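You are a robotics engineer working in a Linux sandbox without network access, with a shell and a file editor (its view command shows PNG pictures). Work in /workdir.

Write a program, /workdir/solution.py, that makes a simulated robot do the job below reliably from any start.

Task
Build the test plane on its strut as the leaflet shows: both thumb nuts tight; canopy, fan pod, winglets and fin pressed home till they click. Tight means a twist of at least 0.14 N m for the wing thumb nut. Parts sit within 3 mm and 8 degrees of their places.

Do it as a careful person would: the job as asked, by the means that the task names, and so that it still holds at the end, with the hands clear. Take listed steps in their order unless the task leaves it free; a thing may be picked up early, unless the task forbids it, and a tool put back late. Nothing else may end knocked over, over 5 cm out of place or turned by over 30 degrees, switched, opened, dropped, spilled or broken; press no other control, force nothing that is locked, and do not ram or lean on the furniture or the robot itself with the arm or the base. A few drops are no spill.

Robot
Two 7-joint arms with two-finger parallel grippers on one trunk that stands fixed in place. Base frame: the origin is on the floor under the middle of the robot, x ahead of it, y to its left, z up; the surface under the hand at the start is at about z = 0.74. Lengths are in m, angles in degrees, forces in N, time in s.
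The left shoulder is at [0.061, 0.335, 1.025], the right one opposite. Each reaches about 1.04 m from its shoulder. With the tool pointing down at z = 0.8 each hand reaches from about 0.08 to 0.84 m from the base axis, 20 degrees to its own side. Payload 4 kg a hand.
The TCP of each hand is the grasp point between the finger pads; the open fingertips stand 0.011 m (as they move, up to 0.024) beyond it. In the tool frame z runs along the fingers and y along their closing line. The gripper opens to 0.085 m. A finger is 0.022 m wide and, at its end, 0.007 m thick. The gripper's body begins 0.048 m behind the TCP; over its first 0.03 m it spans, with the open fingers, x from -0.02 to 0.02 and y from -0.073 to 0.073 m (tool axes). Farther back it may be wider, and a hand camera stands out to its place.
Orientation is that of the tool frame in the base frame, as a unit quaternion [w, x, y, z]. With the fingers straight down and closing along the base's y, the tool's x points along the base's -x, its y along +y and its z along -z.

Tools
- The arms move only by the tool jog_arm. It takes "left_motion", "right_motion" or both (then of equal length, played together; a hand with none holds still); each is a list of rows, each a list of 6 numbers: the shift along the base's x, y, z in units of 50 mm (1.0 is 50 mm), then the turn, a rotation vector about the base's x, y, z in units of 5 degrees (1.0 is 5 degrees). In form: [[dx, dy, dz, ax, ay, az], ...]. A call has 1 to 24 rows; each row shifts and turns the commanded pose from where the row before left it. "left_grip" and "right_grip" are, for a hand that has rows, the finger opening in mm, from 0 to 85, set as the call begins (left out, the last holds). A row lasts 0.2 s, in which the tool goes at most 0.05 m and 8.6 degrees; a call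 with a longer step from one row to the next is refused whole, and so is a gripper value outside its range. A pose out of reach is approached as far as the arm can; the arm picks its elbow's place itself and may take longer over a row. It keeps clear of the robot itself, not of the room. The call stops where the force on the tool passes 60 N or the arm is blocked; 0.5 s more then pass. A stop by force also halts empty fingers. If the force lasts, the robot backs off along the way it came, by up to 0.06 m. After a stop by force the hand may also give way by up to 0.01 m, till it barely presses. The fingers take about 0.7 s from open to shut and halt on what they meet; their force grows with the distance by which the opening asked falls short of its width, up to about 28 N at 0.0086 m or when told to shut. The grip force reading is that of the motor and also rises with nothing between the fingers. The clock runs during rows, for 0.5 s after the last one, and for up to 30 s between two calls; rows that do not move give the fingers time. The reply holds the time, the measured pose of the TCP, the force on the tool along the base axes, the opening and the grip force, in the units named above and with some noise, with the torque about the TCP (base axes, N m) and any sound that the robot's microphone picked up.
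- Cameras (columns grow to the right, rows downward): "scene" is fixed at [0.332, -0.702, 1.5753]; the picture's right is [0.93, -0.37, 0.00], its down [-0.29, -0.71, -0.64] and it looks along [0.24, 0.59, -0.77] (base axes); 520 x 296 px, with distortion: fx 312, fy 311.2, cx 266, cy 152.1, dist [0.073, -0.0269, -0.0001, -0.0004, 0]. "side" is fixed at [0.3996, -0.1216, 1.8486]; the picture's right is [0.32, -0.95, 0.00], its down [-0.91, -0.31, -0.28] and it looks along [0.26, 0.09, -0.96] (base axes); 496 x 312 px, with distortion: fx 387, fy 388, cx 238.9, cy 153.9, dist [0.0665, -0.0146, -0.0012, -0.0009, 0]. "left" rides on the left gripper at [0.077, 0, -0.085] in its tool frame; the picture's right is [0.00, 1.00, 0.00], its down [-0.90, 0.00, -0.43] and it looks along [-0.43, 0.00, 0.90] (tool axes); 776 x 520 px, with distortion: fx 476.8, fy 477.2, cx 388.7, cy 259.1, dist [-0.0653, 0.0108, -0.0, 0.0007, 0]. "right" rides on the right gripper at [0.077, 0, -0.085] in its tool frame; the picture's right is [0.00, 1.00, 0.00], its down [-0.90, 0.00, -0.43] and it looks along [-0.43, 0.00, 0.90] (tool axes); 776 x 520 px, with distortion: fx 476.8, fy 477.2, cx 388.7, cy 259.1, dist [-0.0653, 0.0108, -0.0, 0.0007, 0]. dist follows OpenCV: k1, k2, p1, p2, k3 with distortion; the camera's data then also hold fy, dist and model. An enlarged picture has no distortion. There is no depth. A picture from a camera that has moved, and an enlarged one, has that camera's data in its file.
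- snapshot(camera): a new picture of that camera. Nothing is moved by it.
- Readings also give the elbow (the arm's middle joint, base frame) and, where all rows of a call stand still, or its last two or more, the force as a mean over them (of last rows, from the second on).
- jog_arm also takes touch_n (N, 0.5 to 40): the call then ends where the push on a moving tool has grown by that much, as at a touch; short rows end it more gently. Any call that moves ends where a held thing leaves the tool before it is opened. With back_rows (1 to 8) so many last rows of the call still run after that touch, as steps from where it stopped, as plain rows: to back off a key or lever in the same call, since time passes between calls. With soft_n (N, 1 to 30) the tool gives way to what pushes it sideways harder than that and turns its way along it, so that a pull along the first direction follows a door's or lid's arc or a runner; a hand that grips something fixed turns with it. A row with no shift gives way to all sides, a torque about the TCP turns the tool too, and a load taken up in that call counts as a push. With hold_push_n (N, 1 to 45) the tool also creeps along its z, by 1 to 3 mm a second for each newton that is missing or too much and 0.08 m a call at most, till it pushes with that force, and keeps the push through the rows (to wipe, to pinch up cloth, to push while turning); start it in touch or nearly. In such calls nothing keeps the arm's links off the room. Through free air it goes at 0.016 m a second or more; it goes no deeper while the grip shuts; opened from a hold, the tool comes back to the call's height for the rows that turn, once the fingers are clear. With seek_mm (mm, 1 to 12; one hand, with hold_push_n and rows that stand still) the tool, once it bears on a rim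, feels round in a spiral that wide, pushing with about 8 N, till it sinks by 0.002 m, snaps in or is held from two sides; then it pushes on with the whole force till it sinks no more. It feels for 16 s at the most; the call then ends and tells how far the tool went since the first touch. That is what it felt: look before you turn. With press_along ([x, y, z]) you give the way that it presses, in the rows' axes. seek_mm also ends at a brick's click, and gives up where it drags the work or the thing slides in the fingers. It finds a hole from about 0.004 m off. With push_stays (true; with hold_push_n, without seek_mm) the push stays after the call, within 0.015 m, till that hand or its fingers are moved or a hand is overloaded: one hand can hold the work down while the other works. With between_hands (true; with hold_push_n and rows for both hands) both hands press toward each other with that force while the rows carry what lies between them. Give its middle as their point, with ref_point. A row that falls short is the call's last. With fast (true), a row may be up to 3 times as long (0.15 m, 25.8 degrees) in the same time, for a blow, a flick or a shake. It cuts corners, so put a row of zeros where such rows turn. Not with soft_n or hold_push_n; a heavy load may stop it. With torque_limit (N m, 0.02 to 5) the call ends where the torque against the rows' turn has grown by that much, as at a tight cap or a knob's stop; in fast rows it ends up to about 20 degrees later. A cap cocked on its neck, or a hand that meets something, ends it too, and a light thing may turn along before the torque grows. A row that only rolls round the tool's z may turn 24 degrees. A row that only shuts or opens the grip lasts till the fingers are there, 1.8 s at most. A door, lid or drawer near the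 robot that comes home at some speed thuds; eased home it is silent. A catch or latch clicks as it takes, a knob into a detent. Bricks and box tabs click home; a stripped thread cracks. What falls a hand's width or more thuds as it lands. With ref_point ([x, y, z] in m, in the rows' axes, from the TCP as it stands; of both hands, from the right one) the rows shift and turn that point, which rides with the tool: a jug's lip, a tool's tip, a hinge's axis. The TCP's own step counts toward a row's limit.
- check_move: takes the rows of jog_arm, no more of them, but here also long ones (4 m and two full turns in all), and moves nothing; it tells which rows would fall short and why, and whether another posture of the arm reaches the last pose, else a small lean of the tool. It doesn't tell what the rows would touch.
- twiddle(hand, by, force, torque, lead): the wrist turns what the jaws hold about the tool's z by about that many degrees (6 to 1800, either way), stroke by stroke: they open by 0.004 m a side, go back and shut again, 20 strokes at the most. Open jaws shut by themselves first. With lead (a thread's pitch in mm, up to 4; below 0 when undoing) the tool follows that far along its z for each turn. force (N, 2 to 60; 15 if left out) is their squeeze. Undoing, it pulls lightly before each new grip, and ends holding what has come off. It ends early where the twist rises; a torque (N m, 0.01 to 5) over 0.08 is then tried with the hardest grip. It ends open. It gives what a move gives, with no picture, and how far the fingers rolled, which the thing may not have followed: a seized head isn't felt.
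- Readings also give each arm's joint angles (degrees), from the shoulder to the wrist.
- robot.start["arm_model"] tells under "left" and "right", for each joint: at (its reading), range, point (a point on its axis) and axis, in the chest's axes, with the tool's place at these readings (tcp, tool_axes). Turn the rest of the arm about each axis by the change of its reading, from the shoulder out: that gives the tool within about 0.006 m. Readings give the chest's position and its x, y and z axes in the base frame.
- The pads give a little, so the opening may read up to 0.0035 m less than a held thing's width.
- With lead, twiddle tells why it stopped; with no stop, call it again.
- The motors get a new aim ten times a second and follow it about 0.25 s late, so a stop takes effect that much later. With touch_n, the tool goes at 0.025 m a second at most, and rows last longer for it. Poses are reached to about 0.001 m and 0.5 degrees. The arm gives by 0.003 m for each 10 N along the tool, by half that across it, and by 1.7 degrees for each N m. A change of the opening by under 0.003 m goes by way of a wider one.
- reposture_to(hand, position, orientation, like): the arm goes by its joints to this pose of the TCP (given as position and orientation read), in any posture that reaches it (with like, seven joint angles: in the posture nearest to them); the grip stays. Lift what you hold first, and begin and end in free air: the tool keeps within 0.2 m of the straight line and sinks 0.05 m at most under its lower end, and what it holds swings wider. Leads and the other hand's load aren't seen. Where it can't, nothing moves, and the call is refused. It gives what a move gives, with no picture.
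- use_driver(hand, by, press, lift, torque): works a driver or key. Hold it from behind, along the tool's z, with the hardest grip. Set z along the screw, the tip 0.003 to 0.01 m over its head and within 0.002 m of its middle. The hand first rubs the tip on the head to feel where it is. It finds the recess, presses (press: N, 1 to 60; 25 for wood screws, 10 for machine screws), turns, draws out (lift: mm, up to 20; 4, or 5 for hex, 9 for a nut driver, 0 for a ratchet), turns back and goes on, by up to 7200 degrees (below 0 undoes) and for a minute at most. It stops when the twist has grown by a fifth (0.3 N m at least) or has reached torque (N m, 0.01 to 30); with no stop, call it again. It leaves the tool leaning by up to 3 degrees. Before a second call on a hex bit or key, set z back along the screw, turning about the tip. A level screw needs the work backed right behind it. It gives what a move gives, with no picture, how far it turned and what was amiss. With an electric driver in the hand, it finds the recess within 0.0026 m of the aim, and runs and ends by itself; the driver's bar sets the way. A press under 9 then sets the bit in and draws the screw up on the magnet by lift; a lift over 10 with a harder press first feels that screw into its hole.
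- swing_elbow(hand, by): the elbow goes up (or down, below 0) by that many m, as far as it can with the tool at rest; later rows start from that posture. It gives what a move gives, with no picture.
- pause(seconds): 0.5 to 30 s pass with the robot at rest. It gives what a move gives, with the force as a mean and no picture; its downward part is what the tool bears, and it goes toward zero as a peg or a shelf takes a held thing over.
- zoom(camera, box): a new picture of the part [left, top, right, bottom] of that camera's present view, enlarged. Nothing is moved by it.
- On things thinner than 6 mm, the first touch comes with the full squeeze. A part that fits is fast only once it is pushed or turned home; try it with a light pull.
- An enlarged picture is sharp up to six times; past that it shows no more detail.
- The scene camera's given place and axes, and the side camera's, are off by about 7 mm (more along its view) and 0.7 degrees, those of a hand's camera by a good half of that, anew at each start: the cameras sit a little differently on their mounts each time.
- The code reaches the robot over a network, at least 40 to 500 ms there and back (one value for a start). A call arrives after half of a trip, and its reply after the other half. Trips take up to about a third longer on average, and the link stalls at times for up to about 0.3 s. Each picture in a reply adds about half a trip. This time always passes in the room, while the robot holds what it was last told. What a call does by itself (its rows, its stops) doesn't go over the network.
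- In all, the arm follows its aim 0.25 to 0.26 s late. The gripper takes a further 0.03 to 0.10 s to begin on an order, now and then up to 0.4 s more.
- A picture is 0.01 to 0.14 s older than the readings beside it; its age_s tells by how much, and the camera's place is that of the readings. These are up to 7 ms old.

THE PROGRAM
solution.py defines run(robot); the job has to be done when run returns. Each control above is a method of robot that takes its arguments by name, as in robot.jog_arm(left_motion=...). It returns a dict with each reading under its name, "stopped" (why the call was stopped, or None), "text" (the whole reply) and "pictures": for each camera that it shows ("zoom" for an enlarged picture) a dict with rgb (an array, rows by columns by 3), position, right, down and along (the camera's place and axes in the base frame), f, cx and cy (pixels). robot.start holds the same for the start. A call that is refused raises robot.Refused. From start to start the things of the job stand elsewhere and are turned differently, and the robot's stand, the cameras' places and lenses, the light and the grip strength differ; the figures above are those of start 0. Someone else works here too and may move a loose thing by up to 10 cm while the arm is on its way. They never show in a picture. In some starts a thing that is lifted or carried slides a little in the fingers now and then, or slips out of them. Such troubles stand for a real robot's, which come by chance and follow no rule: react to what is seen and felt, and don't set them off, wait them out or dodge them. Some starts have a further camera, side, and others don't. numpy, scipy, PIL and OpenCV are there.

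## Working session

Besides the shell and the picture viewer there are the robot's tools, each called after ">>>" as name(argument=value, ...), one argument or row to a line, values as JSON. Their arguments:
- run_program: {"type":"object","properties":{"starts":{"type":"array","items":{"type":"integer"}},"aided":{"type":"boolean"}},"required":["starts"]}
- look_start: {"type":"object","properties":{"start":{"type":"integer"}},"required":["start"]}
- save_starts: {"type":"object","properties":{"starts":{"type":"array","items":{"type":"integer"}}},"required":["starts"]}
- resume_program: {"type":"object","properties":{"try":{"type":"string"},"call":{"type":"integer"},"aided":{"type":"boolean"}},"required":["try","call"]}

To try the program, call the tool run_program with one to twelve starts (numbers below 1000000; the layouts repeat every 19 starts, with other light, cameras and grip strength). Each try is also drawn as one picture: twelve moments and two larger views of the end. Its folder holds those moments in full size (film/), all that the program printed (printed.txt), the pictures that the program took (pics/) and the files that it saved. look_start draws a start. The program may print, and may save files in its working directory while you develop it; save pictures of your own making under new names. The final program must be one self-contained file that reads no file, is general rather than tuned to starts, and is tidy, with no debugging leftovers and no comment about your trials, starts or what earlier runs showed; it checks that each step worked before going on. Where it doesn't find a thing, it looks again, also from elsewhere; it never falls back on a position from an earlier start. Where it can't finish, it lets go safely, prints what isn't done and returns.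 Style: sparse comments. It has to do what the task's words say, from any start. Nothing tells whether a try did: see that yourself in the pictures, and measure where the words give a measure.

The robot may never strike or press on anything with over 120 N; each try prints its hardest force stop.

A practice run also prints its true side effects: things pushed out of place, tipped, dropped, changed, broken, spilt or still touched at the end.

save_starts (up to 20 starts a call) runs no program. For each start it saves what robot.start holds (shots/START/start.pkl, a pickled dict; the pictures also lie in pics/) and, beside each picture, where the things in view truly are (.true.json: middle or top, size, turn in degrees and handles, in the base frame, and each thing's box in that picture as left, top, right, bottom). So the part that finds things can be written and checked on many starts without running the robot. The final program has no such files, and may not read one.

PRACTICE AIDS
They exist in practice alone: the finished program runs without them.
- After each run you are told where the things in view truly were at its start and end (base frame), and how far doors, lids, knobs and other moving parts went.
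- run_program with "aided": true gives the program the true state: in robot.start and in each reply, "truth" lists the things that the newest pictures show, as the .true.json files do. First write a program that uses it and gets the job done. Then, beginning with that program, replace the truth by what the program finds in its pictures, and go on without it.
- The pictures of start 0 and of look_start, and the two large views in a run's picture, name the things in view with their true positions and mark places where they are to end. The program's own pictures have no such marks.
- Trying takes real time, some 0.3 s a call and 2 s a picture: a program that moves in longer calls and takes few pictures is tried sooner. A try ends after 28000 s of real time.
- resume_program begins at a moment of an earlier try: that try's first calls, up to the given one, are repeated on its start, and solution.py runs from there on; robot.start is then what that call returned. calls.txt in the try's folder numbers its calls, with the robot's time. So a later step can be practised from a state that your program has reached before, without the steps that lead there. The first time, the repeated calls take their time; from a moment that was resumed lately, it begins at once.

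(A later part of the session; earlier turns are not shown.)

```bash
cd /workdir && cat src/g_build.py
```

```text
# ---------------------------------------------------------------- the job

NUT_WIDTH, TIGHT = 19.7, 0.2


class Dropped(Trouble):
    """The part has left the fingers."""


class Builder:
    def __init__(self, robot):
        self.hands = [Hand(robot, side, robot.start) for side in ("left", "right")]
        self.scene = self.planner = None
        self.wide_views, self.tight = [], set()

    # Looking

    def use(self, hand):
        for other in self.hands:
            if other is not hand and norm(other.aim[:3, 3] - other.home[:3, 3]) > 0.02:
                other.travel([other.home])
        return hand

    def nearer_first(self, point):
        return sorted(self.hands, key=lambda hand: norm(point - hand.shoulder))

    def look(self, target, distance, yaw, lean, hands=None, radius=None):
        """A picture of the target from the side `yaw`, or None if no hand gets there."""
        for hand in hands or self.nearer_first(target):
            T = hand.viewpoint(target, distance, yaw, lean)
            if T is None:
                continue
            if self.planner and self.planner.space(None).gap(steps([T, hand.overhead(T)]), gripper(85), 0, 0.01) < 4 * MM:
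                continue
            try:
                self.use(hand).travel([T], grip=85)
            except Trouble:
                continue
            if radius:
                return hand.picture(target, radius)
            self.wide_views.append(hand.picture())
            return self.wide_views[-1]
        return None

    def overviews(self, plane):
        for along, x in ((-0.3, 0.5), (-0.3, 0.77), (0.27, 0.77), (0.27, 0.5)):
            yield np.r_[x, plane[1, 3] + along, TABLE_Z], 0.42, 0, 20

    def survey(self):
        for hand in sorted(self.hands, key=lambda hand: abs(hand.at[1, 3] - hand.shoulder[1])):
            hand.reposture(hand.viewpoint(np.r_[0.62, 0.8 * hand.shoulder[1], TABLE_Z], 0.5, 0, 25.4))
            self.wide_views.append(hand.picture())
        plane = find_fuselage(self.wide_views)
        for y in (0, 0.5, -0.5):
            if plane is None:
                self.look(np.r_[0.62, y, TABLE_Z], 0.42, 0, 20)
                plane = find_fuselage(self.wide_views)
        if plane is None:
            raise Trouble("the fuselage is not to be seen")
        fits, overviews = [], list(self.overviews(plane))
        for hand in self.hands[::-1]:
            for overview in [o for o in overviews if self.nearer_first(o[0])[0] is hand]:
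                self.look(*overview)
            for aside in (0, 25, -25):
                for yaw, distance in ((-125, 0.3), (-45, 0.19), (45, 0.3), (125, 0.19)):
                    self.look(plane[:3, 3], distance, heading(plane[:3, 3] - hand.shoulder) + yaw + aside, 0, [hand])
                fit = calibrate([view for view in self.wide_views if view.mount is hand.mount], plane)
                if fit.score > 0.45:
                    break
            fits.append(fit)
        if min(fit.score for fit in fits) < 0.3:
            raise Trouble("the cameras' pictures do not fit the fuselage")
        plane = shifted(fits[0].T, (fits[1].T - fits[0].T)[:3, 3] / 2)
        for hand, fit in zip(self.hands[::-1], fits):
            hand.offset = (fit.T - plane)[:3, 3] * [1, 1, 0]
            hand.aim = shifted(hand.aim, -hand.offset)
            for view in self.wide_views:
                if view.mount is hand.mount:
                    view.stated = shifted(view.stated, -hand.offset)
        scene = self.scene = Scene(plane, leaflet())
        scene.find_rack(self.wide_views)
        for part in scene.parts[::-1]:
            scene.find_racked(part, self.wide_views)
        for part in scene.parts:
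            if part.kind in ASKEW:
                scene.recognise(part, self.wide_views)
        self.map_floor()
        self.planner = Planner(scene, self.hands)

    def map_floor(self):
        self.scene.floor = Floor(self.wide_views, self.scene.things() + self.scene.traces)

    def lookouts(self, near):
        plane = self.scene.plane
        if near is not None:
            for yaw in (0, 90, -90):
                yield np.r_[near[:2], TABLE_Z], 0.3, yaw, 15 * (not yaw)
        yield from self.overviews(plane)
        for yaw, along in itertools.product((180, 90, -90, 0), (-0.15, 0.1)):
            yield apply(plane, [along, 0, -DECK_HEIGHT]), 0.3, yaw, -15
        for x, along in itertools.product((0.36, 0.92), (-0.45, -0.15, 0.15, 0.4)):
            yield np.r_[x, plane[1, 3] + along, TABLE_Z], 0.36, 0, 20

    def search(self, part):
        """Looks for a lost part where it was last, then everywhere."""
        scene, views, rays, tried, near = self.scene, [], [], [], part.last_seen
        place = self.planner.place_for(part)
        if near is not None and norm((scene.seat(place)[:3, 3] - near)[:2]) < 0.05 and place is self.next_task()[1]:
            self.finish(part, place)
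        for view in filter(None, (self.look(*lookout) for lookout in self.lookouts(near) if part.T is None)):
            views.append(view)
            if scene.rack is None:
                scene.find_rack(views)
            scene.find_racked(part, views)
            if part.T is None and part.kind in PROPPED and not part.fell and len(views) > 1:
                scene.recognise(part, views[-4:])
            latest = scene.rays(part, view)
            for point in scene.sightings(part, latest, rays)[:3]:
                if part.T is None and sum(norm(point - other) < 0.015 for other in tried) < 2:
                    tried.append(point)
                    self.examine(part, point, views)
            rays += latest
        part.sought = part.T is None
        self.map_floor()

    def examine(self, part, point, views):
        """Takes close views of what may be the part."""
        views = best_views(views, part.shape, pose(point - part.shape.middle), self.scene.things([part]), 3)
        score, T = max(itertools.chain(*self.scene.guesses(part, point, views), [(0, None)]), key=lambda guess: guess[0])
        if score > 0.4:
            part.T = T
            views = list(itertools.islice(self.close_views(part, EY, -5, 0.5), 2))
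            part.T = None
            if len(views) > 1:
                self.scene.identify(part, point, views)

    def close_views(self, part, side, lean, share=0.7):
        """Enlarged views of the part, first from one side of it and the opposite one, then from others."""
        others, distance, taken = self.scene.things([part]), 0.2 + 0.6 * part.shape.radius, []
        for more, yaw in itertools.product((0, 15), (0, 180, 25, 155, -25, 205, 60, 120, -60, 240)):
            for hand in self.nearer_first(part.centre):
                T = hand.viewpoint(part.centre, distance, heading(side) + yaw, lean + more)
                if T is None:
                    continue
                hand.lens.stated = T @ CAMERA_IN_TOOL
                if all(angle(hand.lens.T[:3, 2], view.T[:3, 2]) > 25 for view in taken) and \
                        shown_share(hand.lens, part.shape, part.T, others) > share:
                    view = self.look(part.centre, distance, heading(side) + yaw, lean + more, [hand], part.shape.radius + 0.01)
                    if view:
                        taken.append(view)
                        yield view
                        break

    def study(self, part):
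        """Sees from its flanks which end of the canopy slopes more, or how a wing or tailplane leans."""
        scene, canopy, views = self.scene, part.kind == "canopy", []
        for view in self.close_views(part, part.T[:3, int(canopy)], -25 if canopy else -5):
            views.append(view)
            if canopy or len(views) > 1:
                best, other = scene.either_end(part, part.T, views, [2, 1.5, 1, 0.7] if canopy else [6, 4, 3, 2, 1.5, 1, 0.7])
                if best.score < 0.3:
                    part.lose(part.centre)
                    raise Trouble(f"the {part.kind} has moved")
                if best.score > other.score + 0.08 / len(views) or not canopy:
                    scene.settle(part, best.T, views)
                    part.studied = True
                    return

    def find_top(self, part):
        """Sees by its label which way up a fallen brick is."""
        for view in self.close_views(part, part.T[:3, 2] + 0.01 * EX, -25 * (abs(part.T[2, 2]) < 0.7)):
            for T, other in itertools.permutations(part.T @ twin for twin in twins(part.kind)):
                label = find_edges(view, LABELS[part.kind], T, 0.7 * MM, self.scene.things([part]))
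                if label and len(label["at"]) > 10 and unit(view.T[:3, 3] - part.centre) @ T[:3, 2] > 0.5:
                    part.T, part.studied = T if label["strength"].mean() > 0.4 else other, True
                    return

    # Handling

    def carry(self, hand, width, way_in, way_out=()):
        try:
            hand.travel(way_in, way_out)
        finally:
            self.still_held(hand, width)

    def still_held(self, hand, width):
        if hand.opening < max(1.5, width / 2 - 3) or "left the tool" in (hand.reply["stopped"] or ""):
            raise Dropped("a part slipped out of the fingers")

    def leave(self, hand, way):
        """Opens the fingers and withdraws them."""
        hand.grip(max(way.opening, hand.opening + 7))
        shift = (hand.at - way.poses[0])[:3, 3]
        hand.follow([(hand.within_reach(shifted(T, shift)), 20 * MM) for T in way.poses[1:]])

    def pick(self, part, move):
        """Takes the part; gives the poses by which it is to be lifted."""
        hand, (way, out), planned, grasp = self.use(move.hand), move.pick, part.T, move.grasp
        hand.travel(way.poses[-1:], grip=way.opening)
        if not self.scene.check(part, hand.picture(part.centre, part.shape.radius + 0.02)):
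            part.lose(part.centre)
            raise Trouble(f"the {part.kind} has moved")
        distance, turning = apart(planned, part.T)
        if distance > 4 * MM or turning > 5:
            raise Trouble(f"the {part.kind} lies otherwise than planned")
        goal, *poses = [hand.within_reach(part.T @ inv(planned) @ T, 3 * MM) for T in way.poses]
        gap = self.scene.floor.gap_under(apply(goal, gripper(round(grasp.width)).corners))
        flat = apply(part.T, part.shape.corners)[:, 2].max() < TABLE_Z + 11 * MM and part.kind not in PROPPED
        goal = shifted(goal, EZ * np.clip((0.4 - 0.8 * flat) * MM - gap, -2 * MM * flat, 2 * MM))
        near = shifted(goal, 5 * MM * unit((poses[0] - goal)[:3, 3]))
        if hand.follow([(T, 8 * MM) for T in poses[-2::-1] + [near]], rest=0, touch_n=4):
            if hand.line(goal, 2.5 * MM, rest=0, touch_n=4):
                hand.home_in(goal, 1.1 * MM)
        reached = apart(hand.at, goal)[0] < 3 * MM
        if reached:
            hand.jog([STILL] * 3, 0)
        widths = [grasp.width] if grasp.square else [grasp.width + 3] + [pinch.width for pinch in PINCHES[part.kind]]
        wedge = 6 * (part.kind in PLATES and grasp.width > 5)
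        if not reached or not max(1.5, min(widths) - 3.5 - 1.5 * wedge) < hand.opening < widths[0] + 3 + wedge:
            hand.failed.append(goal)
            hand.grip(way.opening)
            hand.follow([(T, 20 * MM) for T in poses])
            part.lose(part.centre)
            raise Trouble(f"the fingers missed the {part.kind}")
        shift = (hand.at - out.poses[0])[:3, 3]
        return [hand.within_reach(pose(T[:3, 3] + shift, hand.aim[:3, :3]), 3 * MM) for T in out.poses[1:]]

    def in_hand(self, hand, part, view, margin=0.25):
        """The held part's pose in the tool frame. It is taken to have slid if that fits the view better by the margin."""
        axes, closing, T = np.kron(np.eye(2), hand.at[:3, :3]), hand.at[:3, 1], hand.at @ part.hold
        slack = axes * [1.5e-3, 5e-4, 2e-4, 0.004, 0.05 if part.kind in PROPPED else 0.01, 0.004]
        starts = [shifted(T, closing * y * MM) for y in (0, 1, -1)]
        if part.kind in PLATES and hand.opening > 8:
            # Held by its edges, a plate settles along their wedge and turns in its own plane.
            wedge = T[:3, 2] - closing * (closing @ T[:3, 2])
            starts += [shifted(T, wedge * along * MM) for along in (3, -3, -6, -9, -12)]
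            slack = np.c_[slack, np.r_[wedge, 0, 0, 0] * 1.5e-3, np.r_[0, 0, 0, T[:3, 1]] * 0.05]
        firm = max((fit_edges([view], part.shape, start, slack, [2.5, 1.5, 1, 0.7, 0.5]) for start in starts),
                   key=lambda fit: fit.score - 10 * apart(fit.T, T)[0])
        T = shifted(T, closing * (closing @ (firm.T - T)[:3, 3]))
        starts = [shifted(T, -EZ * drop * MM) for drop in (0, 4, 8)]
        starts += [turned(T, turn(closing, a), hand.at[:3, 3]) for a in (10, -10, 20, -20)]
        slack = np.c_[axes * [5e-4, 5e-4, 5e-4, 0.006, 0.1, 0.006], 3e-3 * np.eye(6)[2]]
        slid = max((fit_edges([view], part.shape, start, slack, [4, 3, 2, 1.5, 1, 0.7, 0.5]) for start in starts),
                   key=lambda fit: fit.score * min(fit.count, 40))
        return inv(hand.at) @ (slid if slid.score > max(firm.score + margin, 0.7) and slid.count >= 25 else firm).T

    def lower(self, part, move):
        """Sets the held part down at the move's goal."""
        hand, goal = move.hand, move.goal @ inv(part.hold)
        if hand.line(shifted(goal, 6 * MM * EZ), 5 * MM, rest=0, touch_n=2):
            hand.line(shifted(goal, -2 * MM * EZ), 1.5 * MM, touch_n=1.5)
        self.still_held(hand, move.grasp.width)
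        self.leave(hand, move.put[0])
        self.scene.settle(part, move.landing, [], part.depth)
        view = hand.picture(part.centre, part.shape.radius + 0.03)
        if not (move.grasp.square and apart(move.goal, move.landing)[1] < 30 and self.scene.check(part, view)):
            studied, before = part.studied, part.T
            part.lose(part.centre)
            if not part.fell and part.kind in ASKEW:
                self.scene.recognise(part, [view])
            if studied and part.kind == "canopy" and part.T is not None:
                half_turn = turned(part.T, turn(EZ, 180), part.centre)
                part.T, part.studied = min(part.T, half_turn, key=lambda T: apart(T, before)[1]), True

    def set_down(self, part, move):
        if move.grasp.square:
            view = move.hand.picture(apply(move.hand.at @ part.hold, part.shape.middle), part.shape.radius + 0.02)
            part.hold = self.in_hand(move.hand, part, view)
        part.depth = 0.0
        self.lower(part, move)

    def aim_at(self, part, place, move, margin):
        """Measures the held part against its place; gives the pose of the tool that seats it, and the way up."""
        hand, scene = move.hand, self.scene
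        between = (apply(hand.at @ part.hold, part.shape.middle) + scene.seat(place)[:3, 3]) / 2
        view = hand.picture(between, max(part.shape.radius, 0.04) + 0.02)
        hold = self.in_hand(hand, part, view, margin)
        seat = shifted(scene.aligned(place, view, [(part.shape, hand.at @ hold)]) @ place.T, place.short * EZ) @ move.offset
        return seat @ inv(hold), seat[:3, 2]

    def insert(self, part, place, move):
        """Brings the held part into its place; gives the pose of the tool that seats it, and the way up."""
        hand, travel = move.hand, place.depth - place.short
        for margin in (0.25 - 0.15 * part.fell, 0.03, 1, 0.03):
            goal, up = self.aim_at(part, place, move, margin)
            for feel in (False, True):
                hand.line(shifted(goal, (travel + 2.5 * MM) * up), 10 * MM, rest=0, touch_n=8)
                self.still_held(hand, move.grasp.width)
                hand.line(shifted(goal, -2 * MM * up * (not place.short)), 2.5 * MM, touch_n=4)
                self.still_held(hand, move.grasp.width)
                if feel and (hand.at - goal)[:3, 3] @ up > 0.6 * travel:
                    hand.push(-up, 8, seek_mm=2.5)
                    self.still_held(hand, move.grasp.width)
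                if (hand.at - goal)[:3, 3] @ up < 0.6 * travel:
                    return goal, up
            hand.line(hand.within_reach(shifted(hand.aim, 15 * MM * EZ), 3 * MM), 10 * MM)
            self.still_held(hand, move.grasp.width)
        raise Trouble(f"the {part.kind} does not go into its place")

    def mount(self, part, place, move):
        hand = move.hand
        goal, up = self.insert(part, place, move)
        if place.clicks:
            self.push_till_click(hand, -up, (10, 16))
        elif (hand.at - goal)[:3, 3] @ up > 1.5 * MM:
            hand.push(-up, 8)
        self.leave(hand, move.put[0])
        if not self.finish(part, place, heading(move.offset[:3, 0]), hand):
            raise Trouble(f"the {part.kind} is not home")

    def clicked(self):
        return any("snap" in hand.heard for hand in self.hands)

    def push_till_click(self, hand, direction, forces):
        start = hand.at
        for force in forces:
            if not self.clicked() and (hand.at - start)[:3, 3] @ direction < 0.012:
                hand.push(direction, force)

    def over(self, point, opening):
        """The hand that gets its fingertips to the point with the least lean, and its pose."""
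        options = []
        for hand, tilt in itertools.product(self.hands, np.arange(0, 25, 0.5)):
            arm = point - hand.shoulder
            R = turn(unit(cross(arm, EZ)), tilt) @ turn(EZ, heading(arm)) @ UPRIGHT
            T = pose(point - tip_beyond(opening) * MM * R[:, 2], R)
            options.append((hand.strain(T) + tilt, hand, T))
        return min(options, key=lambda option: option[0])[1:]

    def press(self, point):
        """Presses on the point with the fingertips until there is a click."""
        hand, T = self.over(point, 1)
        self.use(hand).travel([hand.within_reach(shifted(T, 12 * MM * EZ), 3 * MM)], grip=1)
        if not hand.line(shifted(T, -4 * MM * EZ), 2 * MM, touch_n=2):
            self.push_till_click(hand, -EZ, (10, 18, 26))
        hand.line(hand.within_reach(shifted(hand.at, 0.05 * EZ)))

    def finish(self, part, place, spin=0, hand=None):
        """Makes sure that a part that was let go at its place is home; tells whether it is."""
        T = shifted(self.scene.seat(place), EZ * place.short * (part.kind == "thumb nut")) @ pose(R=turn(EZ, spin))
        home = (place.clicks and self.clicked()) or self.sits(part, place, T, hand)
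        if place.clicks:
            if not self.clicked() and part.T is not None:
                self.press(apply(part.T, np.array(place.press) * MM))
            home = self.clicked()
            if home:
                self.scene.settle(part, T, [], place.depth)
        if home:
            self.scene.fill(place, part)
            for hand in self.hands:
                hand.heard, hand.failed = [], []
        return home

    def sits(self, part, place, T, hand=None):
        """Measures the part against its base, first from where the hand is; tells whether it is at T."""
        self.scene.settle(part, T, [], place.depth)
        first = [hand.picture(part.centre, max(part.shape.radius, 0.04) + 0.02)] if hand else []
        best = None
        for view in itertools.chain(first, itertools.islice(self.close_views(part, T[:3, 1], 0, 0.3), 2)):
            found = self.scene.in_place(part, place, view)
            best = found if found is not None else best
            if found is not None and apart(found, T)[0] < 2.2 * MM and angle(found[:3, 2], T[:3, 2]) < 6:
                part.T = found
                return True
        part.T = best
        if best is None:
            part.lose(T[:3, 3])
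        return False

    def shift(self, part, place, move):
        hand, width = move.hand, move.grasp.width
        way_out = self.pick(part, move)
        start, hold = part.T, inv(hand.at) @ part.T
        if move.grasp.square:
            hold = turned(hold, swing(hold[:3, :3] @ move.grasp.T[:3, 1], EY), np.zeros(3))
            hold = shifted(hold, -EY * (hold @ move.grasp.T)[1, 3])
        part.T, part.hold = None, hold
        try:
            try:
                self.carry(hand, width, move.put[1].poses[:0:-1], way_out)
                if move.offset is None:
                    self.set_down(part, move)
                else:
                    self.mount(part, place, move)
            except Dropped:
                raise
            except Trouble:
                hand.failed.append(move.put[0].poses[0])
                if hand.holding:
                    self.carry(hand, width, move.pick[1].poses[:0:-1])
                    self.lower(part, Move(hand, move.grasp, move.pick, start, move.pick, 0))
                raise
        except Trouble as trouble:
            if hand.holding:
                if not isinstance(trouble, Dropped):
                    self.let_go(hand)
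                part.lose(hand.at[:3, 3])
                part.fell, hand.holding = True, False
            raise

    def let_go(self, hand):
        """Lowers what the hand holds until it touches, and leaves it there."""
        hand.line(shifted(hand.aim, EZ * (TABLE_Z - hand.aim[2, 3])), 10 * MM, touch_n=2)
        hand.grip(hand.opening + 12)
        hand.line(hand.overhead(hand.at))

    def tighten(self, place):
        nut, seat = self.scene.filled[place], self.scene.seat(place)
        height = max((nut.T - seat)[2, 3], 0)
        hand, T = self.over(seat[:3, 3] + (5.5 * MM + height) * EZ, NUT_WIDTH)
        low = shifted(T, -height * EZ)
        wide, light, tight = NUT_WIDTH + 6.5, NUT_WIDTH - 3.5, False
        back = low @ pose(R=turn(EZ, -90))
        self.use(hand).travel([hand.within_reach(shifted(back, 0.035 * EZ))], grip=wide + 4)
        if not hand.line(shifted(back, height * EZ), 5 * MM, touch_n=4):
            hand.line(hand.within_reach(shifted(back, 0.06 * EZ)))
            raise Trouble("the fingers do not get round the thumb nut")
        for stroke in range(30):
            hand.home_in(shifted(back, height * EZ), 0.9 * MM)
            if not hand.roll(180, light, torque_limit=0.06) or stroke > 14:
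                hand.grip(wide)
                hand.line(shifted(low, height * EZ))
                tight = hand.twist(TIGHT)
            height = max(height - THREAD_PITCH / 2, 0)
            if tight:
                break
            hand.roll(-90 - (heading((inv(low) @ hand.aim)[:3, 0]) + 135) % 360 + 135, wide)
        hand.line(hand.within_reach(shifted(hand.at, 0.06 * EZ)))
        if not (self.sits(nut, place, seat, hand) and tight):
            if nut.T is None:
                self.scene.empty(place)
            raise Trouble("a thumb nut does not get tight")
        self.tight.add(place)

    def step(self, place):
        """One move towards filling the place."""
        scene = self.scene
        parts = [p for p in scene.parts if p.kind == place.kind and not p.mounted]
        for part in scene.parts:
            if part.T is None and (not part.sought or part is parts[0] and all(p.T is None for p in parts)):
                self.search(part)
        if place in scene.filled:
            return
        part = next((p for p in parts if p.T is not None), None)
        if part is None:
            raise Trouble(f"the {place.kind} is not to be found")
        doubtful = part.kind == "canopy" or (part.kind in LABELS and part.fell)
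        if not part.studied and (doubtful or part.kind in PROPPED):
            (self.find_top if part.kind in LABELS else self.study)(part)
        choice = (part, self.planner.relay(part, place)) if doubtful and not part.studied else self.planner.choose(place)
        if not choice or not choice[1]:
            part.lose(part.centre)
            raise Trouble(f"no way to take the {place.kind}")
        self.shift(choice[0], place, choice[1])

    def next_task(self):
        nuts = [place for place in self.scene.places if place.kind == "thumb nut"]
        for place in self.scene.places:
            if place not in self.scene.filled:
                return self.step, place
            for nut in nuts[::-1] if place is nuts[-1] else ():
                if nut not in self.tight:
                    return self.tighten, nut
        return None

    def build(self):
        tries = collections.Counter()
        while task := self.next_task():
            tries[task] += 1
            if tries[task] > 14:
                raise Trouble(f"the {task[1].kind} does not get done")
            try:
                task[0](task[1])
            except Trouble as trouble:
                print("Trying again:", trouble)

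    def not_done(self):
        places = self.scene.places if self.scene else leaflet()
        missing = [f"{place.kind} not mounted" for place in places if not self.scene or place not in self.scene.filled]
        return missing + ["thumb nut not tight" for place in places if place.kind == "thumb nut" and place not in self.tight]


def run(robot):
    builder = Builder(robot)
    try:
        builder.survey()
        builder.build()
    except (Trouble, robot.Refused) as error:
        print("Giving up:", error)
    for hand in builder.hands:
        try:
            hand.travel([hand.home])
        except Trouble as trouble:
            print("Not withdrawn:", trouble)
    print("Not done: " + ", ".join(builder.not_done()) if builder.not_done() else "The test plane is built.")
```

```bash
cd /workdir && cat src/d_hand.py src/e_scene.py | head -c 29000
```

```text
# ------------------------------------------------------------------ motion

class Trouble(Exception):
    """A step did not work; it may be tried again."""


STILL = [0.0] * 6
TRAVEL_Z, STEEPEST = 0.97, 72


def rows_between(A, B, speed=48 * MM):
    shift, spin = B[:3, 3] - A[:3, 3], rotvec(B[:3, :3] @ A[:3, :3].T)
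    if norm(shift) < 1e-5 and norm(spin) < 0.01:
        return []
    n = int(np.ceil(max(norm(shift) / speed, norm(spin) / 8.4)))
    return [[float(v) for v in np.r_[shift / n / 0.05, spin / n / 5]]] * n


def nearest_on(path, point):
    spots = [a + (b - a) * np.clip((point - a) @ (b - a) / (norm(b - a) ** 2 + 1e-12), 0, 1) for a, b in zip(path, path[1:])]
    return min(spots, key=lambda spot: norm(spot - point))


class Hand:
    """One arm with its gripper and camera. `aim` follows the commanded pose of the tool."""
    UPPER, FORE, WRIST = 0.4210, 0.3145, 0.3095

    def __init__(self, robot, side, start):
        self.robot, self.side = robot, side
        model = start["arm_model"][side]
        joints = apply(pose(start["chest position"], np.array(start["chest axes"]).T), model["point"])
        self.mirror = -np.sign(model["axis"][0][2])
        self.shoulder = np.r_[joints[0, :2], joints[1, 2]]
        self.home = pose(self.shoulder + [0.24, 0, 0.03], UPRIGHT)
        self.mount, self.offset = np.eye(4), np.zeros(3)
        self.lens = View(start["pictures"][side], self.mount)
        self.heard, self.failed, self.holding = [], [], False
        self.take(robot.start)
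        self.aim, self.aim_known = self.at, False

    def arm(self, T):
        """From the shoulder to the wrist, for one pose or many."""
        return T[..., :3, 3] - self.WRIST * T[..., :3, 2] - self.shoulder

    def spare(self, T):
        """By how much the arm could stretch further."""
        return self.UPPER + self.FORE - norm(self.arm(T))

    def posture(self, T):
        """The joint angles with the elbow up, and whether the arm can take them."""
        x, y, z = np.moveaxis(self.arm(T), -1, 0)
        a, b = self.UPPER, self.FORE
        c = np.clip(np.sqrt(x * x + y * y + z * z), 0.29, a + b - 1e-6)
        pan = np.arctan2(y, x)
        lean = np.arccos(np.clip(z / c, -1, 1)) - np.arccos((a * a + c * c - b * b) / (2 * a * c))
        bend = np.pi - np.arccos((a * a + b * b - c * c) / (2 * a * b))
        M = Rotation.from_euler("zy", np.stack([-pan, -lean - bend], -1)).as_matrix() @ T[..., :3, :3]
        joints = np.degrees(np.stack([-pan, lean, 0 * pan, bend, np.arctan2(M[..., 1, 2], M[..., 0, 2]),
                                      np.arccos(M[..., 2, 2]), np.arctan2(-M[..., 2, 1], M[..., 2, 0])], -1))
        able = np.all(np.abs(joints[..., 4:] - [0, 62.5, 0]) < [110, 50.5, 145], -1) & (c > 0.3) & (self.spare(T) > 0)
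        return joints * np.resize([self.mirror, 1], 7), able

    def within_reach(self, T, spare=6 * MM):
        """The pose, drawn towards the shoulder as far as the arm's length demands."""
        arm, T = self.arm(T), T.copy()
        room = np.sqrt(np.maximum((self.UPPER + self.FORE - spare) ** 2 - arm[..., 2] ** 2, 0))
        T[..., :2, 3] += arm[..., :2] * np.minimum(room / norm(arm[..., :2]) - 1, 0)[..., None]
        return T

    def overhead(self, T):
        T = T.copy()
        T[..., 2, 3] = np.maximum(T[..., 2, 3], TRAVEL_Z)
        return self.within_reach(T, 20 * MM)

    def strain(self, T):
        """What it costs the arm to work at a pose: more where it has failed before, infinite where it cannot."""
        spare, arm, tilt = self.spare(T), self.arm(T), np.degrees(np.arccos(np.clip(-T[..., 2, 2], -1, 1)))
        inwards = -np.sign(self.shoulder[1]) * np.degrees(np.arctan2(arm[..., 1], arm[..., 0]))
        able = (spare > 7 * MM) & (tilt < STEEPEST) & (inwards > -70) & (inwards < 58)
        able &= self.posture(T)[1] & self.posture(self.overhead(T))[1]
        cost = tilt / 50 + 15 * np.maximum(0.025 - spare, 0) + np.maximum(inwards - 35, 0) / 100
        for F in self.failed:
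            cost += (norm((T - F)[..., :3, 3]) < 0.09) & (np.einsum("...ij,ij", T[..., :3, :3], F[:3, :3]) > 2.94)
        return np.where(able, cost, np.inf)

    def take(self, reply):
        self.reply = reply
        w, x, y, z = reply[self.side + "_orientation"]
        self.at = pose(reply[self.side + "_position"] - self.offset, Rotation.from_quat([x, y, z, w]).as_matrix())
        self.opening = reply[self.side + "_grip_width"] / MM
        self.joints = np.array(reply[self.side + "_joint angles"])
        self.force = np.array(reply[self.side + "_ft_force"])
        self.heard += [line[7:] for line in reply["text"].splitlines() if line.startswith("heard: ")]
        return reply

    def call(self, control, **arguments):
        try:
            return self.take(getattr(self.robot, control)(**arguments))
        except self.robot.Refused as error:
            self.aim, self.aim_known = self.at, False
            raise Trouble(f"the {self.side} arm refuses: {error}") from error

    def jog(self, rows, grip=None, **options):
        for i in range(0, len(rows), 24):
            options[self.side + "_motion"] = rows[i:i + 24]
            if grip is not None:
                options[self.side + "_grip"], self.holding = float(np.clip(grip, 0, 85)), grip == 0
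            if self.call("jog_arm", **options)["stopped"]:
                break

    def follow(self, legs, grip=None, rest=1, **options):
        """Goes through (pose, step length) pairs on straight lines; tells whether it got to the last."""
        poses = [self.aim] + [T for T, _ in legs]
        rows = [row for A, (B, speed) in zip(poses, legs) for row in rows_between(A, B, speed)]
        self.jog(rows + [STILL] * max(rest, not rows), grip, **options)
        distance, turning = apart(self.at, poses[-1])
        if "on the row's line" in self.reply["text"]:
            self.aim = pose(nearest_on([T[:3, 3] for T in poses], self.at[:3, 3]), self.at[:3, :3])
        elif self.reply["stopped"] or "out of reach" in self.reply["text"]:
            self.aim, self.aim_known = self.at, False
        else:
            self.aim = poses[-1].copy()
            if norm(self.force) < 3:
                self.aim[:3, :3] = turn(rotvec(self.at[:3, :3] @ self.aim[:3, :3].T), 0.3) @ self.aim[:3, :3]
        return not self.reply["stopped"] and distance < 7 * MM and turning < 2.5

    def line(self, T, speed=25 * MM, **options):
        return self.follow([(T, speed)], **options)

    def home_in(self, T, tolerance):
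        """Every move ends a little off its aim, so small ones follow until one ends close enough."""
        for _ in range(4):
            if apart(self.at, T)[0] > tolerance:
                self.line(shifted(self.aim, 0.6 * (T - self.at)[:3, 3]), 2 * MM, rest=0)

    def grip(self, opening):
        self.jog([STILL], opening)

    def push(self, direction, force, **options):
        self.jog([STILL] * 6, hold_push_n=force, press_along=direction.tolist(), **options)
        self.aim, self.aim_known = self.at, False

    def roll(self, degrees, grip, **options):
        """Sets the fingers, then turns the tool about its own axis; tells whether it got all the way."""
        n = int(abs(degrees) / 23) + 1
        self.jog([STILL] * 2 + [STILL[:3] + (self.aim[:3, 2] * degrees / n / 5).tolist()] * n, grip, **options)
        self.aim = self.at if self.reply["stopped"] else self.aim @ pose(R=turn(EZ, degrees))
        return not self.reply["stopped"]

    def twist(self, torque):
        """Gives what is between the fingers up to a quarter turn; tells whether it met the torque."""
        reply = self.call("twiddle", hand=self.side, by=90, lead=THREAD_PITCH / MM, torque=torque)
        self.aim, self.aim_known = self.at, False
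        return "torque asked" in reply["text"]

    def reposture(self, T):
        x, y, z, w = Rotation.from_matrix(T[:3, :3]).as_quat()
        joints, able = self.posture(T)
        like = {"like": joints.tolist()} if able else {}
        self.call("reposture_to", hand=self.side, position=(T[:3, 3] + self.offset).tolist(), orientation=[w, x, y, z], **like)
        self.aim_known = not self.reply["stopped"]
        self.aim = T if self.aim_known else self.at

    def crossing(self, A, B):
        """Poses from A to B, turning the way round that keeps the last joint within its range. The tool's lean
        turns along, so that a load stays level, if the wrist allows."""
        first, last = (rotvec(swing(-EZ, T[:3, 2])) for T in (A, B))
        start, end = (heading(turn(lean, -1) @ T[:3, 0]) for lean, T in ((first, A), (last, B)))
        (before, usual), after = self.posture(A), self.posture(B)[0]
        expected = heading(self.arm(B)) - heading(self.arm(A)) - self.mirror * (after - (before if usual else self.joints))[6]
        yaw = end - start + 360 * np.round((expected - end + start) / 360)
        for along in (yaw, 0):
            change = turn(EZ, -along) @ last - first
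            n = int(np.ceil(max(1, norm(B[:3, 3] - A[:3, 3]) / 0.044, np.hypot(yaw, norm(change)) / 8)))
            route = [self.within_reach(pose(A[:3, 3] + u * (B - A)[:3, 3], turn(turn(EZ, u * along) @ (first + u * change), 1)
                                            @ turn(EZ, start + u * yaw) @ UPRIGHT)) for u in np.arange(1, n + 1) / n]
            if self.posture(np.array(route))[1].all():
                break
        return route

    def travel(self, way_in, way_out=(), grip=None):
        """Leaves by one list of poses, crosses at the travelling height and comes in by another."""
        start, end = self.overhead(([self.aim] + list(way_out))[-1]), self.overhead(way_in[0])
        legs = [(T, 15 * MM) for T in way_out] + [(start, 35 * MM)] + [(T, 48 * MM) for T in self.crossing(start, end)]
        arrived = self.follow(legs, grip, rest=0)
        if self.reply["stopped"] or self.at[2, 3] < TRAVEL_Z - 0.05:
            self.failed.append(way_in[-1])
            raise Trouble(f"the {self.side} hand was stopped on its way")
        if not (arrived and self.aim_known and abs(self.joints[2]) < 18):
            self.reposture(end)
        if apart(end, way_in[-1])[0] > 0.1 * MM and not self.follow([(T, 30 * MM) for T in way_in]):
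            self.failed.append(way_in[-1])
            raise Trouble(f"the {self.side} hand does not get there")

    def picture(self, target=None, radius=0.0):
        """A view of the hand's camera, enlarged around the target if there is one."""
        if target is None:
            picture = self.robot.snapshot(camera=self.side)["pictures"][self.side]
        else:
            lens = self.lens
            lens.stated = self.at @ CAMERA_IN_TOOL
            share = radius * lens.f[0] / norm(target - lens.T[:3, 3]) / (lens.size[1] / 2)
            half = lens.size / 2 * np.clip(share, 0.25, 1)
            centre = np.clip(lens.project(target), half, lens.size - half)
            reply = self.robot.zoom(camera=self.side, box=[int(v) for v in np.r_[centre - half, centre + half]])
            picture = reply["pictures"]["zoom"]
        view = View(picture, self.mount)
        view.stated = shifted(view.stated, -self.offset)
        view.blockers = [(gripper(round(self.opening), False), self.at)]
        return view

    def viewpoint(self, target, distance, yaw, lean=0):
        """A pose from which the camera looks at the target, leaning outwards as far as needed."""
        outwards = unit(cross(target - self.shoulder, EZ))
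        for more in range(0, 61, 5):
            R = turn(outwards, more) @ turn(EZ, yaw) @ UPRIGHT @ turn(EY, lean)
            T = pose(target - R @ apply(CAMERA_IN_TOOL, EZ * distance), R)
            if self.spare(T) > 0.03 and self.strain(T) < np.inf:
                return T
        return None


# ------------------------------------------------------------------- scene

ON_TABLE = np.array([5e-3, 5e-3, 2e-4, 1e-5, 1e-5, 0.15])
IN_RACK = np.array([1e-3, 1e-3, 2e-4, 0.01, 0.01, 0.01])
ANY_WAY = np.array([5e-3, 5e-3, 8e-3, 0.2, 0.2, 0.1])
FALLEN = np.repeat([5e-3, 0.2], 3)
PROPPED = {"wing", "tailplane"}
ROUND, PLATES = {"thumb nut", "aerial"}, {"winglet", "fin"}
TWO_ENDED = {"servo", "canopy", "wing", "tailplane", "fan pod"}
RACK_SLOTS = [(kind, pose([0, y * MM, z * MM]))
              for kind, y, z in (("fin", 0, 4.8), ("winglet", -44.5, 11), ("winglet", -88, 11), ("aerial", -130, 8))]
RACK_DEPTH, KIT_RADIUS = 14 * MM, 0.62


class Part:
    """`T` is None while it is lost or in a hand; `views` show it where it is; `depth` is how far it is in a slot."""

    def __init__(self, kind):
        self.kind, self.shape = kind, SHAPES[kind]
        self.mounted, self.fell, self.hold, self.doubts = False, False, None, 0
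        self.lose(None)

    @property
    def centre(self):
        return apply(self.T, self.shape.middle)

    @property
    def stances(self):
        return {round(up[2], 1): up for up in self.shape.stances}.values() if self.kind in ROUND else self.shape.stances

    def lose(self, near):
        self.T, self.views, self.last_seen, self.depth = None, [], near, 0.0
        self.studied = self.sought = False


@functools.cache
def twins(kind):
    """The turns about its length after which a part has the same outline."""
    step = {"nose weight": 90, "battery": 180, "receiver": 180, "tailplane": 180}.get(kind, 360)
    return [turned(pose(), turn(EX, a), SHAPES[kind].middle) for a in range(0, 360, step)]


def turning(kind, A, B):
    return angle(A[:3, 2], B[:3, 2]) if kind in ROUND else apart(A, B)[1]


def shown_share(view, shape, T, others):
    points = apply(T, shape.skin[::len(shape.skin) // 40 + 1])
    return 1 - view.hidden(points, others).mean()


def best_views(views, shape, T, others, most=4):
    merits = [shown_share(v, shape, T, others) ** 2 * np.sqrt(v.f[0] / norm(T[:3, 3] - v.T[:3, 3])) for v in views]
    return [views[i] for i in np.argsort(merits)[::-1][:most] if merits[i] > 2]


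def sweep(view, free, shape, colours, point):
    """The upright pose that agrees best with a patch of colour, after its score."""
    guesses = [onto_blob(view, free, shape, shape.resting(EZ, yaw, point), colours, point)
               for yaw in np.arange(0, 360, 6 if shape.radius > 0.1 else 15)]
    return max(((likeness([(view, free)], shape, T)[0], T) for T in guesses), key=lambda guess: guess[0])


def attitudes(step):
    """Turns that cover all ways of lying."""
    tilts = np.arange(0, 181, 30)
    return [turn(EZ, yaw) @ turn(EX, tilt) @ turn(EZ, spin) for tilt in tilts for yaw in range(0, 360, step)
            for spin in np.linspace(0, 360, [1, 8, 12, 12, 12, 8, 1][tilt // 30], endpoint=False)]


def find_fuselage(views):
    sights = [(view, view.uncovered([])) for view in views]
    level = TABLE_Z + DECK_HEIGHT
    guesses = [pose(point - turn(EZ, yaw) @ [0.093, 0, 0], turn(EZ, yaw)) for view, free in sights
               for area, point in blobs(view, free, ["wood"], level, False) if 2e-3 < area < 5e-3 for yaw in range(0, 360, 6)]
    scores = [likeness(sights, FUSELAGE, T, False)[0] for T in guesses]
    return guesses[np.argmax(scores)] if max(scores, default=0) > 0.55 else None


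def calibrate(views, T):
    """Fits the fuselage and the mount of the camera that took the views."""
    mount, best = views[0].mount, None
    for shift in [0 * EX] + [s * 6 * MM * axis for axis in (EX, EY, EZ) for s in (1, -1)]:
        mount[:] = pose(shift)
        fit = fit_edges(views, FUSELAGE, T, [5e-3, 5e-3, 3e-4, 1e-5, 1e-5, 0.02],
                        [16, 13, 10, 8, 6, 5, 4, 3, 2, 1.5, 1, 1], mount_slack=np.repeat([4e-3, 8e-3], 3))
        if best is None or fit.score > best[0].score:
            best = fit, mount.copy()
        if fit.score > 0.53:
            break
    mount[:] = best[1]
    return best[0]


class Floor:
    """Where bare mat was seen, and how high the unknown things beside it may be."""
    CELL, CORNER, SIZE = 4 * MM, np.array([0.1, -1.1]), (290, 600)

    def __init__(self, views, known):
        cells = np.moveaxis(np.indices(self.SIZE), 0, -1) * self.CELL + self.CORNER
        self.points = np.dstack([cells, np.full(self.SIZE, TABLE_Z)])
        self.bare, taken = np.zeros((2,) + self.SIZE, bool)
        for view in views:
            pixels = view.project(self.points)
            seen = view.inside(pixels) & (norm(self.points - view.T[:3, 3]) < 0.9)
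            x, y = pixels[seen].round().astype(int).T
            mat = view.colours == CODE["mat"]
            light = view.tones(0.7)[..., 0]
            sure = mat & (light > np.median(light[mat]) - 0.35) if mat.any() else mat
            self.bare[seen] |= cv2.erode(sure.astype(np.uint8), np.ones((3, 3)))[y, x] > 0
            taken[seen] |= (view.uncovered(known) & ~mat)[y, x]
        taken = cv2.morphologyEx((taken & ~self.bare).astype(np.uint8), cv2.MORPH_OPEN, np.ones((2, 2))) > 0
        self.raise_over(taken)

    def raise_over(self, taken):
        # A thing may rise away from the robot as steeply as the leaflet does; past the mat's ends there may be a wall.
        depth = np.cumsum(taken, 0)
        depth -= np.maximum.accumulate(depth * self.bare, 0)
        height = taken * (16 * MM + 1.45 * self.CELL * np.maximum(depth - 4, 0)) * (np.cumsum(self.bare, 0) > 0)
        height[:, self.bare.sum(0) < 10] = 1
        self.top = TABLE_Z + cv2.dilate(height, np.ones((3, 3)))

    def cell(self, points):
        index = np.clip(np.round((points[..., :2] - self.CORNER) / self.CELL), 0, np.array(self.SIZE) - 1).astype(int)
        return index[..., 0], index[..., 1]

    def on_mat(self, point):
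        i, j = self.cell(point)
        return self.bare[i - 8:i + 9, j - 8:j + 9].any()

    def gap_under(self, points):
        return (points[:, 2] - self.top[self.cell(points)]).min()

    def room(self, things):
        """For each cell, the distance to the nearest that is not bare mat."""
        bare = (self.bare & (self.top <= TABLE_Z)).astype(np.uint8)
        for shape, T in things:
            for solid in shape.solids:
                cv2.fillConvexPoly(bare, cv2.convexHull(np.c_[self.cell(apply(T, solid.corners))[::-1]].astype(np.int32)), 0)
        return cv2.distanceTransform(bare, cv2.DIST_L2, 5) * self.CELL


class Scene:
    """What is known of the fuselage, the rack, the parts and the mat around them."""

    def __init__(self, plane, places):
        self.plane, self.rack, self.places, self.filled = plane, None, places, {}
        kinds = ["wing", "tailplane", "canopy", "battery", "fan pod", "servo", "servo", "receiver", "nose weight",
                 "thumb nut", "thumb nut"] + [kind for kind, _ in RACK_SLOTS]
        self.parts = [Part(kind) for kind in kinds]
        self.traces, self.floor = [], None

    def things(self, but=()):
        fixed = [(FUSELAGE, self.plane)] + [(RACK, self.rack)] * (self.rack is not None)
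        return fixed + [(p.shape, p.T) for p in self.parts if p.T is not None and p not in but]

    def base(self, place):
        """The shape and pose of the thing that carries the place."""
        if place.base is None:
            return FUSELAGE, self.plane
        part = self.filled.get(place.base)
        return SHAPES[place.base.kind], self.seat(place.base) if part is None else part.T

    def seat(self, place):
        return self.base(place)[1] @ place.T

    def planned(self, before=None):
        """The parts still to be mounted, in their places."""
        places = itertools.takewhile(lambda place: place is not before, self.places)
        return [(SHAPES[place.kind], self.seat(place)) for place in places if place not in self.filled]

    def settle(self, part, T, views, depth=0.0):
        part.T, part.views, part.depth = T, list(views), depth
        self.traces.append((part.shape, T))

    def fill(self, place, part):
        part.mounted, self.filled[place] = True, part

    def empty(self, place):
        if place in self.filled:
            self.filled.pop(place).mounted = False

    def find_rack(self, views):
        others = self.things()
        for view in views:
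            free = view.uncovered(others)
            for area, point in blobs(view, free, ["dark", "red", "navy"], TABLE_Z + 17 * MM):
                if not 0.0095 < area < 0.02 or norm(point - self.plane[:3, 3]) > KIT_RADIUS:
                    continue
                score, T = sweep(view, free, RACK, ["dark"], point)
                if score < 0.5:
                    continue
                seen = best_views(views, RACK, T, others)
                T = fit_edges(seen, RACK, T, ON_TABLE, [10, 6, 4], others).T
                fits = [fit_edges(seen, RACK, start @ pose(EY * along * MM), ON_TABLE, [5, 3, 2, 1.5], others)
                        for start in (T, turned(T, turn(EZ, 180), apply(T, RACK.middle))) for along in range(-24, 25, 8)]
                sights = [(v, v.uncovered(others)) for v in seen]
                fit = max(fits, key=lambda fit: 2 * fit.score + sum(
                    likeness(sights, SHAPES[kind], fit.T @ slot, False)[0] for kind, slot in RACK_SLOTS if kind != "aerial"))
                if fit.score > 0.35:
                    self.rack = fit.T
                    return

    def find_racked(self, part, views):
        """Looks for the part in the slots of its kind that no other part fills."""
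        others = self.things([part])
        for T in [self.rack @ slot for kind, slot in RACK_SLOTS if kind == part.kind and self.rack is not None]:
            seen = best_views(views, part.shape, T, others)
            fit = fit_edges(seen, part.shape, T, IN_RACK, [2, 1.5, 1], others)
            alike = likeness([(v, v.uncovered([t for t in others if t[0] is not RACK])) for v in seen], part.shape, T, False)[0]
            vacant = all(norm(P[:3, 3] - T[:3, 3]) > 0.02 for shape, P in others if shape is part.shape)
            if alike > 0.55 and fit.score > 0.32 and vacant:
                return self.settle(part, T, views, RACK_DEPTH)

    def refit(self, part, T, views, reaches):
        others = self.things([part])
        if part.kind in PROPPED and not part.depth:
            fit = fit_edges(views, part.shape, T, ANY_WAY, reaches, others)
            if angle(fit.T[:3, 2], EZ) > 6 or fit.T[2, 3] > TABLE_Z + 5 * MM:
                return fit
            T, reaches = part.shape.landed(fit.T, EZ), reaches[-4:]
        slack = (IN_RACK if part.depth else ON_TABLE) * np.r_[[1] * 5, part.kind not in ROUND or T[2, 2] ** 2 < 0.9]
        return fit_edges(views, part.shape, T, slack, reaches, others)

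    def either_end(self, part, T, views, reaches):
        """The fits from the pose and from its half turn, the better first."""
        fit = self.refit(part, T, views, reaches)
        if part.kind not in TWO_ENDED or abs(fit.T[2, 2]) < 0.7:
            return fit, fit
        other = self.refit(part, turned(fit.T, turn(fit.T[:3, 2], 180), apply(fit.T, part.shape.middle)), views, reaches)
        return (fit, other) if fit.score >= other.score else (other, fit)

    def check(self, part, view):
        """Refines the part's pose from a close view; tells whether it is still there."""
        others = self.things([part])
        if shown_share(view, part.shape, part.T, others) < 0.3:
            return True
        earlier = best_views(part.views, part.shape, part.T, others, 2) if part.kind in PROPPED else []
        fit = self.refit(part, part.T, [view] + earlier, [3, 2, 1.5, 1, 0.7])
        free = view.uncovered([thing for thing in others if not (part.depth and thing[0] in (RACK, FUSELAGE))])
        alike, area = likeness([(view, free)], part.shape, fit.T, not part.depth)
        if area > 60 * MM ** 2 and (alike < 0.5 or fit.score < (0.35 if part.kind in PROPPED else 0.55) * 0.8 ** part.doubts):
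            part.doubts += 1
            return False
        self.settle(part, fit.T, part.views + [view], part.depth)
        return True

    def aligned(self, place, view, others, but=()):
        """The pose of the place's base as this view shows it."""
        shape, T = self.base(place)
        mounted = [(p.shape, p.T) for p in self.parts if p.mounted and p not in but and p.shape is not shape]
        if place.base is None:
            return fit_edges([view], joined([(shape, T)] + mounted, T), T, [1e-3, 1e-3, 1e-4, 1e-5, 1e-5, 1e-3],
                             [2, 1.5, 1, 0.7], others).T
        return fit_edges([view], shape, T, [1e-3, 1e-3, 2e-4, 1e-5, 1e-5, 4e-3], [2.5, 1.5, 1, 0.7], others + mounted).T

    def in_place(self, part, place, view):
        """The part's pose in or just over its place, measured against the base; None if it is not to be seen there."""
        seen = self.aligned(place, view, [(part.shape, part.T)], [part]) @ inv(self.base(place)[1])
        others = [(shape, seen @ P) for shape, P in self.things([part])]
        slack = [6e-4, 6e-4, 1e-3, 0.02, 0.02, 0.01 * (part.kind not in ROUND)]
        fits = [fit_edges([view], part.shape, shifted(seen @ part.T, lift * MM * EZ), slack, [2, 1.5, 1, 0.7], others)
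                for lift in (0, 3, 6, 9)]
        fit = max(fits, key=lambda fit: fit.score + 0.12 * (fit is fits[0]))
        alike = likeness([(view, view.uncovered([]))], part.shape, fit.T, False)[0]
        return inv(seen) @ fit.T if fit.score > 0.45 and fit.count > 15 and alike > 0.25 else None

    def recognise(self, part, views):
        """Looks for the part, upright on the mat, among the patches of colour that nothing else accounts for."""
        shape, others = part.shape, self.things([part])
        colours = {s.colour for s in shape.solids}
        free = {view: view.uncovered(others) for view in views}
        seeds = [(abs(np.log(area / shape.size)), view, point) for view in views
                 for area, point in blobs(view, free[view], colours, TABLE_Z + 12 * MM)
                 if 0.25 < area / shape.size < 2.5 and norm(point - self.plane[:3, 3]) < KIT_RADIUS]
        best, tried = (0, None), []
        for _, view, point in sorted(seeds, key=lambda seed: seed[0]):
            if sum(norm(point - p) < 0.02 for p in tried) > 1 or best[0] > 1.4:
                continue
            tried.append(point)
            score, T = sweep(view, free[view], shape, colours, point)
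            if score > 0.4:
                seen = best_views(views, shape, T, others)
                reaches = [12, 9, 6, 4, 3, 2, 1.5, 1] if part.kind in PROPPED else [4, 3, 2, 1.5, 1]
                fit = self.either_end(part, T, seen, reaches)[0]
                alike = likeness([(v, free[v]) for v in seen], shape, fit.T)[0]
                if alike > 0.6 and alike + fit.score > best[0]:
                    best = alike + fit.score, fit.T
        if best[0] > 1.0:
            self.settle(part, best[1], views)

    def sights(self, part, views, level):
        """The views with their pixels in which nothing else can hide the part at that level, or be taken for it."""
        kin = set().union(*(group for group in KIN if part.shape.colour in group))
        covers = [(piece, T) for shape, T in self.things([part]) for piece in shape.pieces
                  if piece.colour in kin or apply(T, piece.corners)[:, 2].max() > level]
        return [(view, view.uncovered(covers)) for view in views]

    def rays(self, part, view):
        """The unexplained patches of the part's colour: the rays through them to the table, and their relative sizes."""
        eye, shape = view.T[:3, 3], part.shape
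        return [(eye, point - eye, area / shape.size) for level in (TABLE_Z, np.inf)
                for area, point in blobs(*self.sights(part, [view], level)[0], [shape.colour], TABLE_Z, False)
                if 0.12 < area / shape.size < 5]

    def sightings(self, part, rays, earlier):
        """Points where the rays meet earlier ones, or mat that used to be bare, the likeliest first."""
        shape, found, points = part.shape, [], []
        for (a, u, size_a), (b, v, size_b) in itertools.product(rays, earlier):
            if norm(a - b) > 0.04 and angle(u, v) > 12:
                s, t = np.linalg.lstsq(np.c_[u, -v], b - a, rcond=None)[0]
                point, miss = (a + s * u + b + t * v) / 2, norm(a + s * u - b - t * v) / (0.3 * shape.radius + 2 * MM)
                if miss < 1 and TABLE_Z - 5 * MM < point[2] < 0.89 and self.floor.on_mat(point):
                    found.append((miss + np.abs(np.log([size_a * s * s, size_b * t * t])).sum(), point))
        for eye, way, size in rays:
            point = eye + way * (1 + 8 * MM / way[2])
            if self.floor.bare[self.floor.cell(point)] and size > 0.25:
                found.append((2 + 2 * abs(np.log(size)), point))
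        for _, point in sorted(found, key=lambda pair: pair[0]):
            if all(norm(point - other) > 0.6 * shape.radius for other in points):
                points.append(point)
        return points

    def guesses(self, part, point, views):
        """The poses at the point that agree best with the views, on the table and in any attitude, with their scores
```

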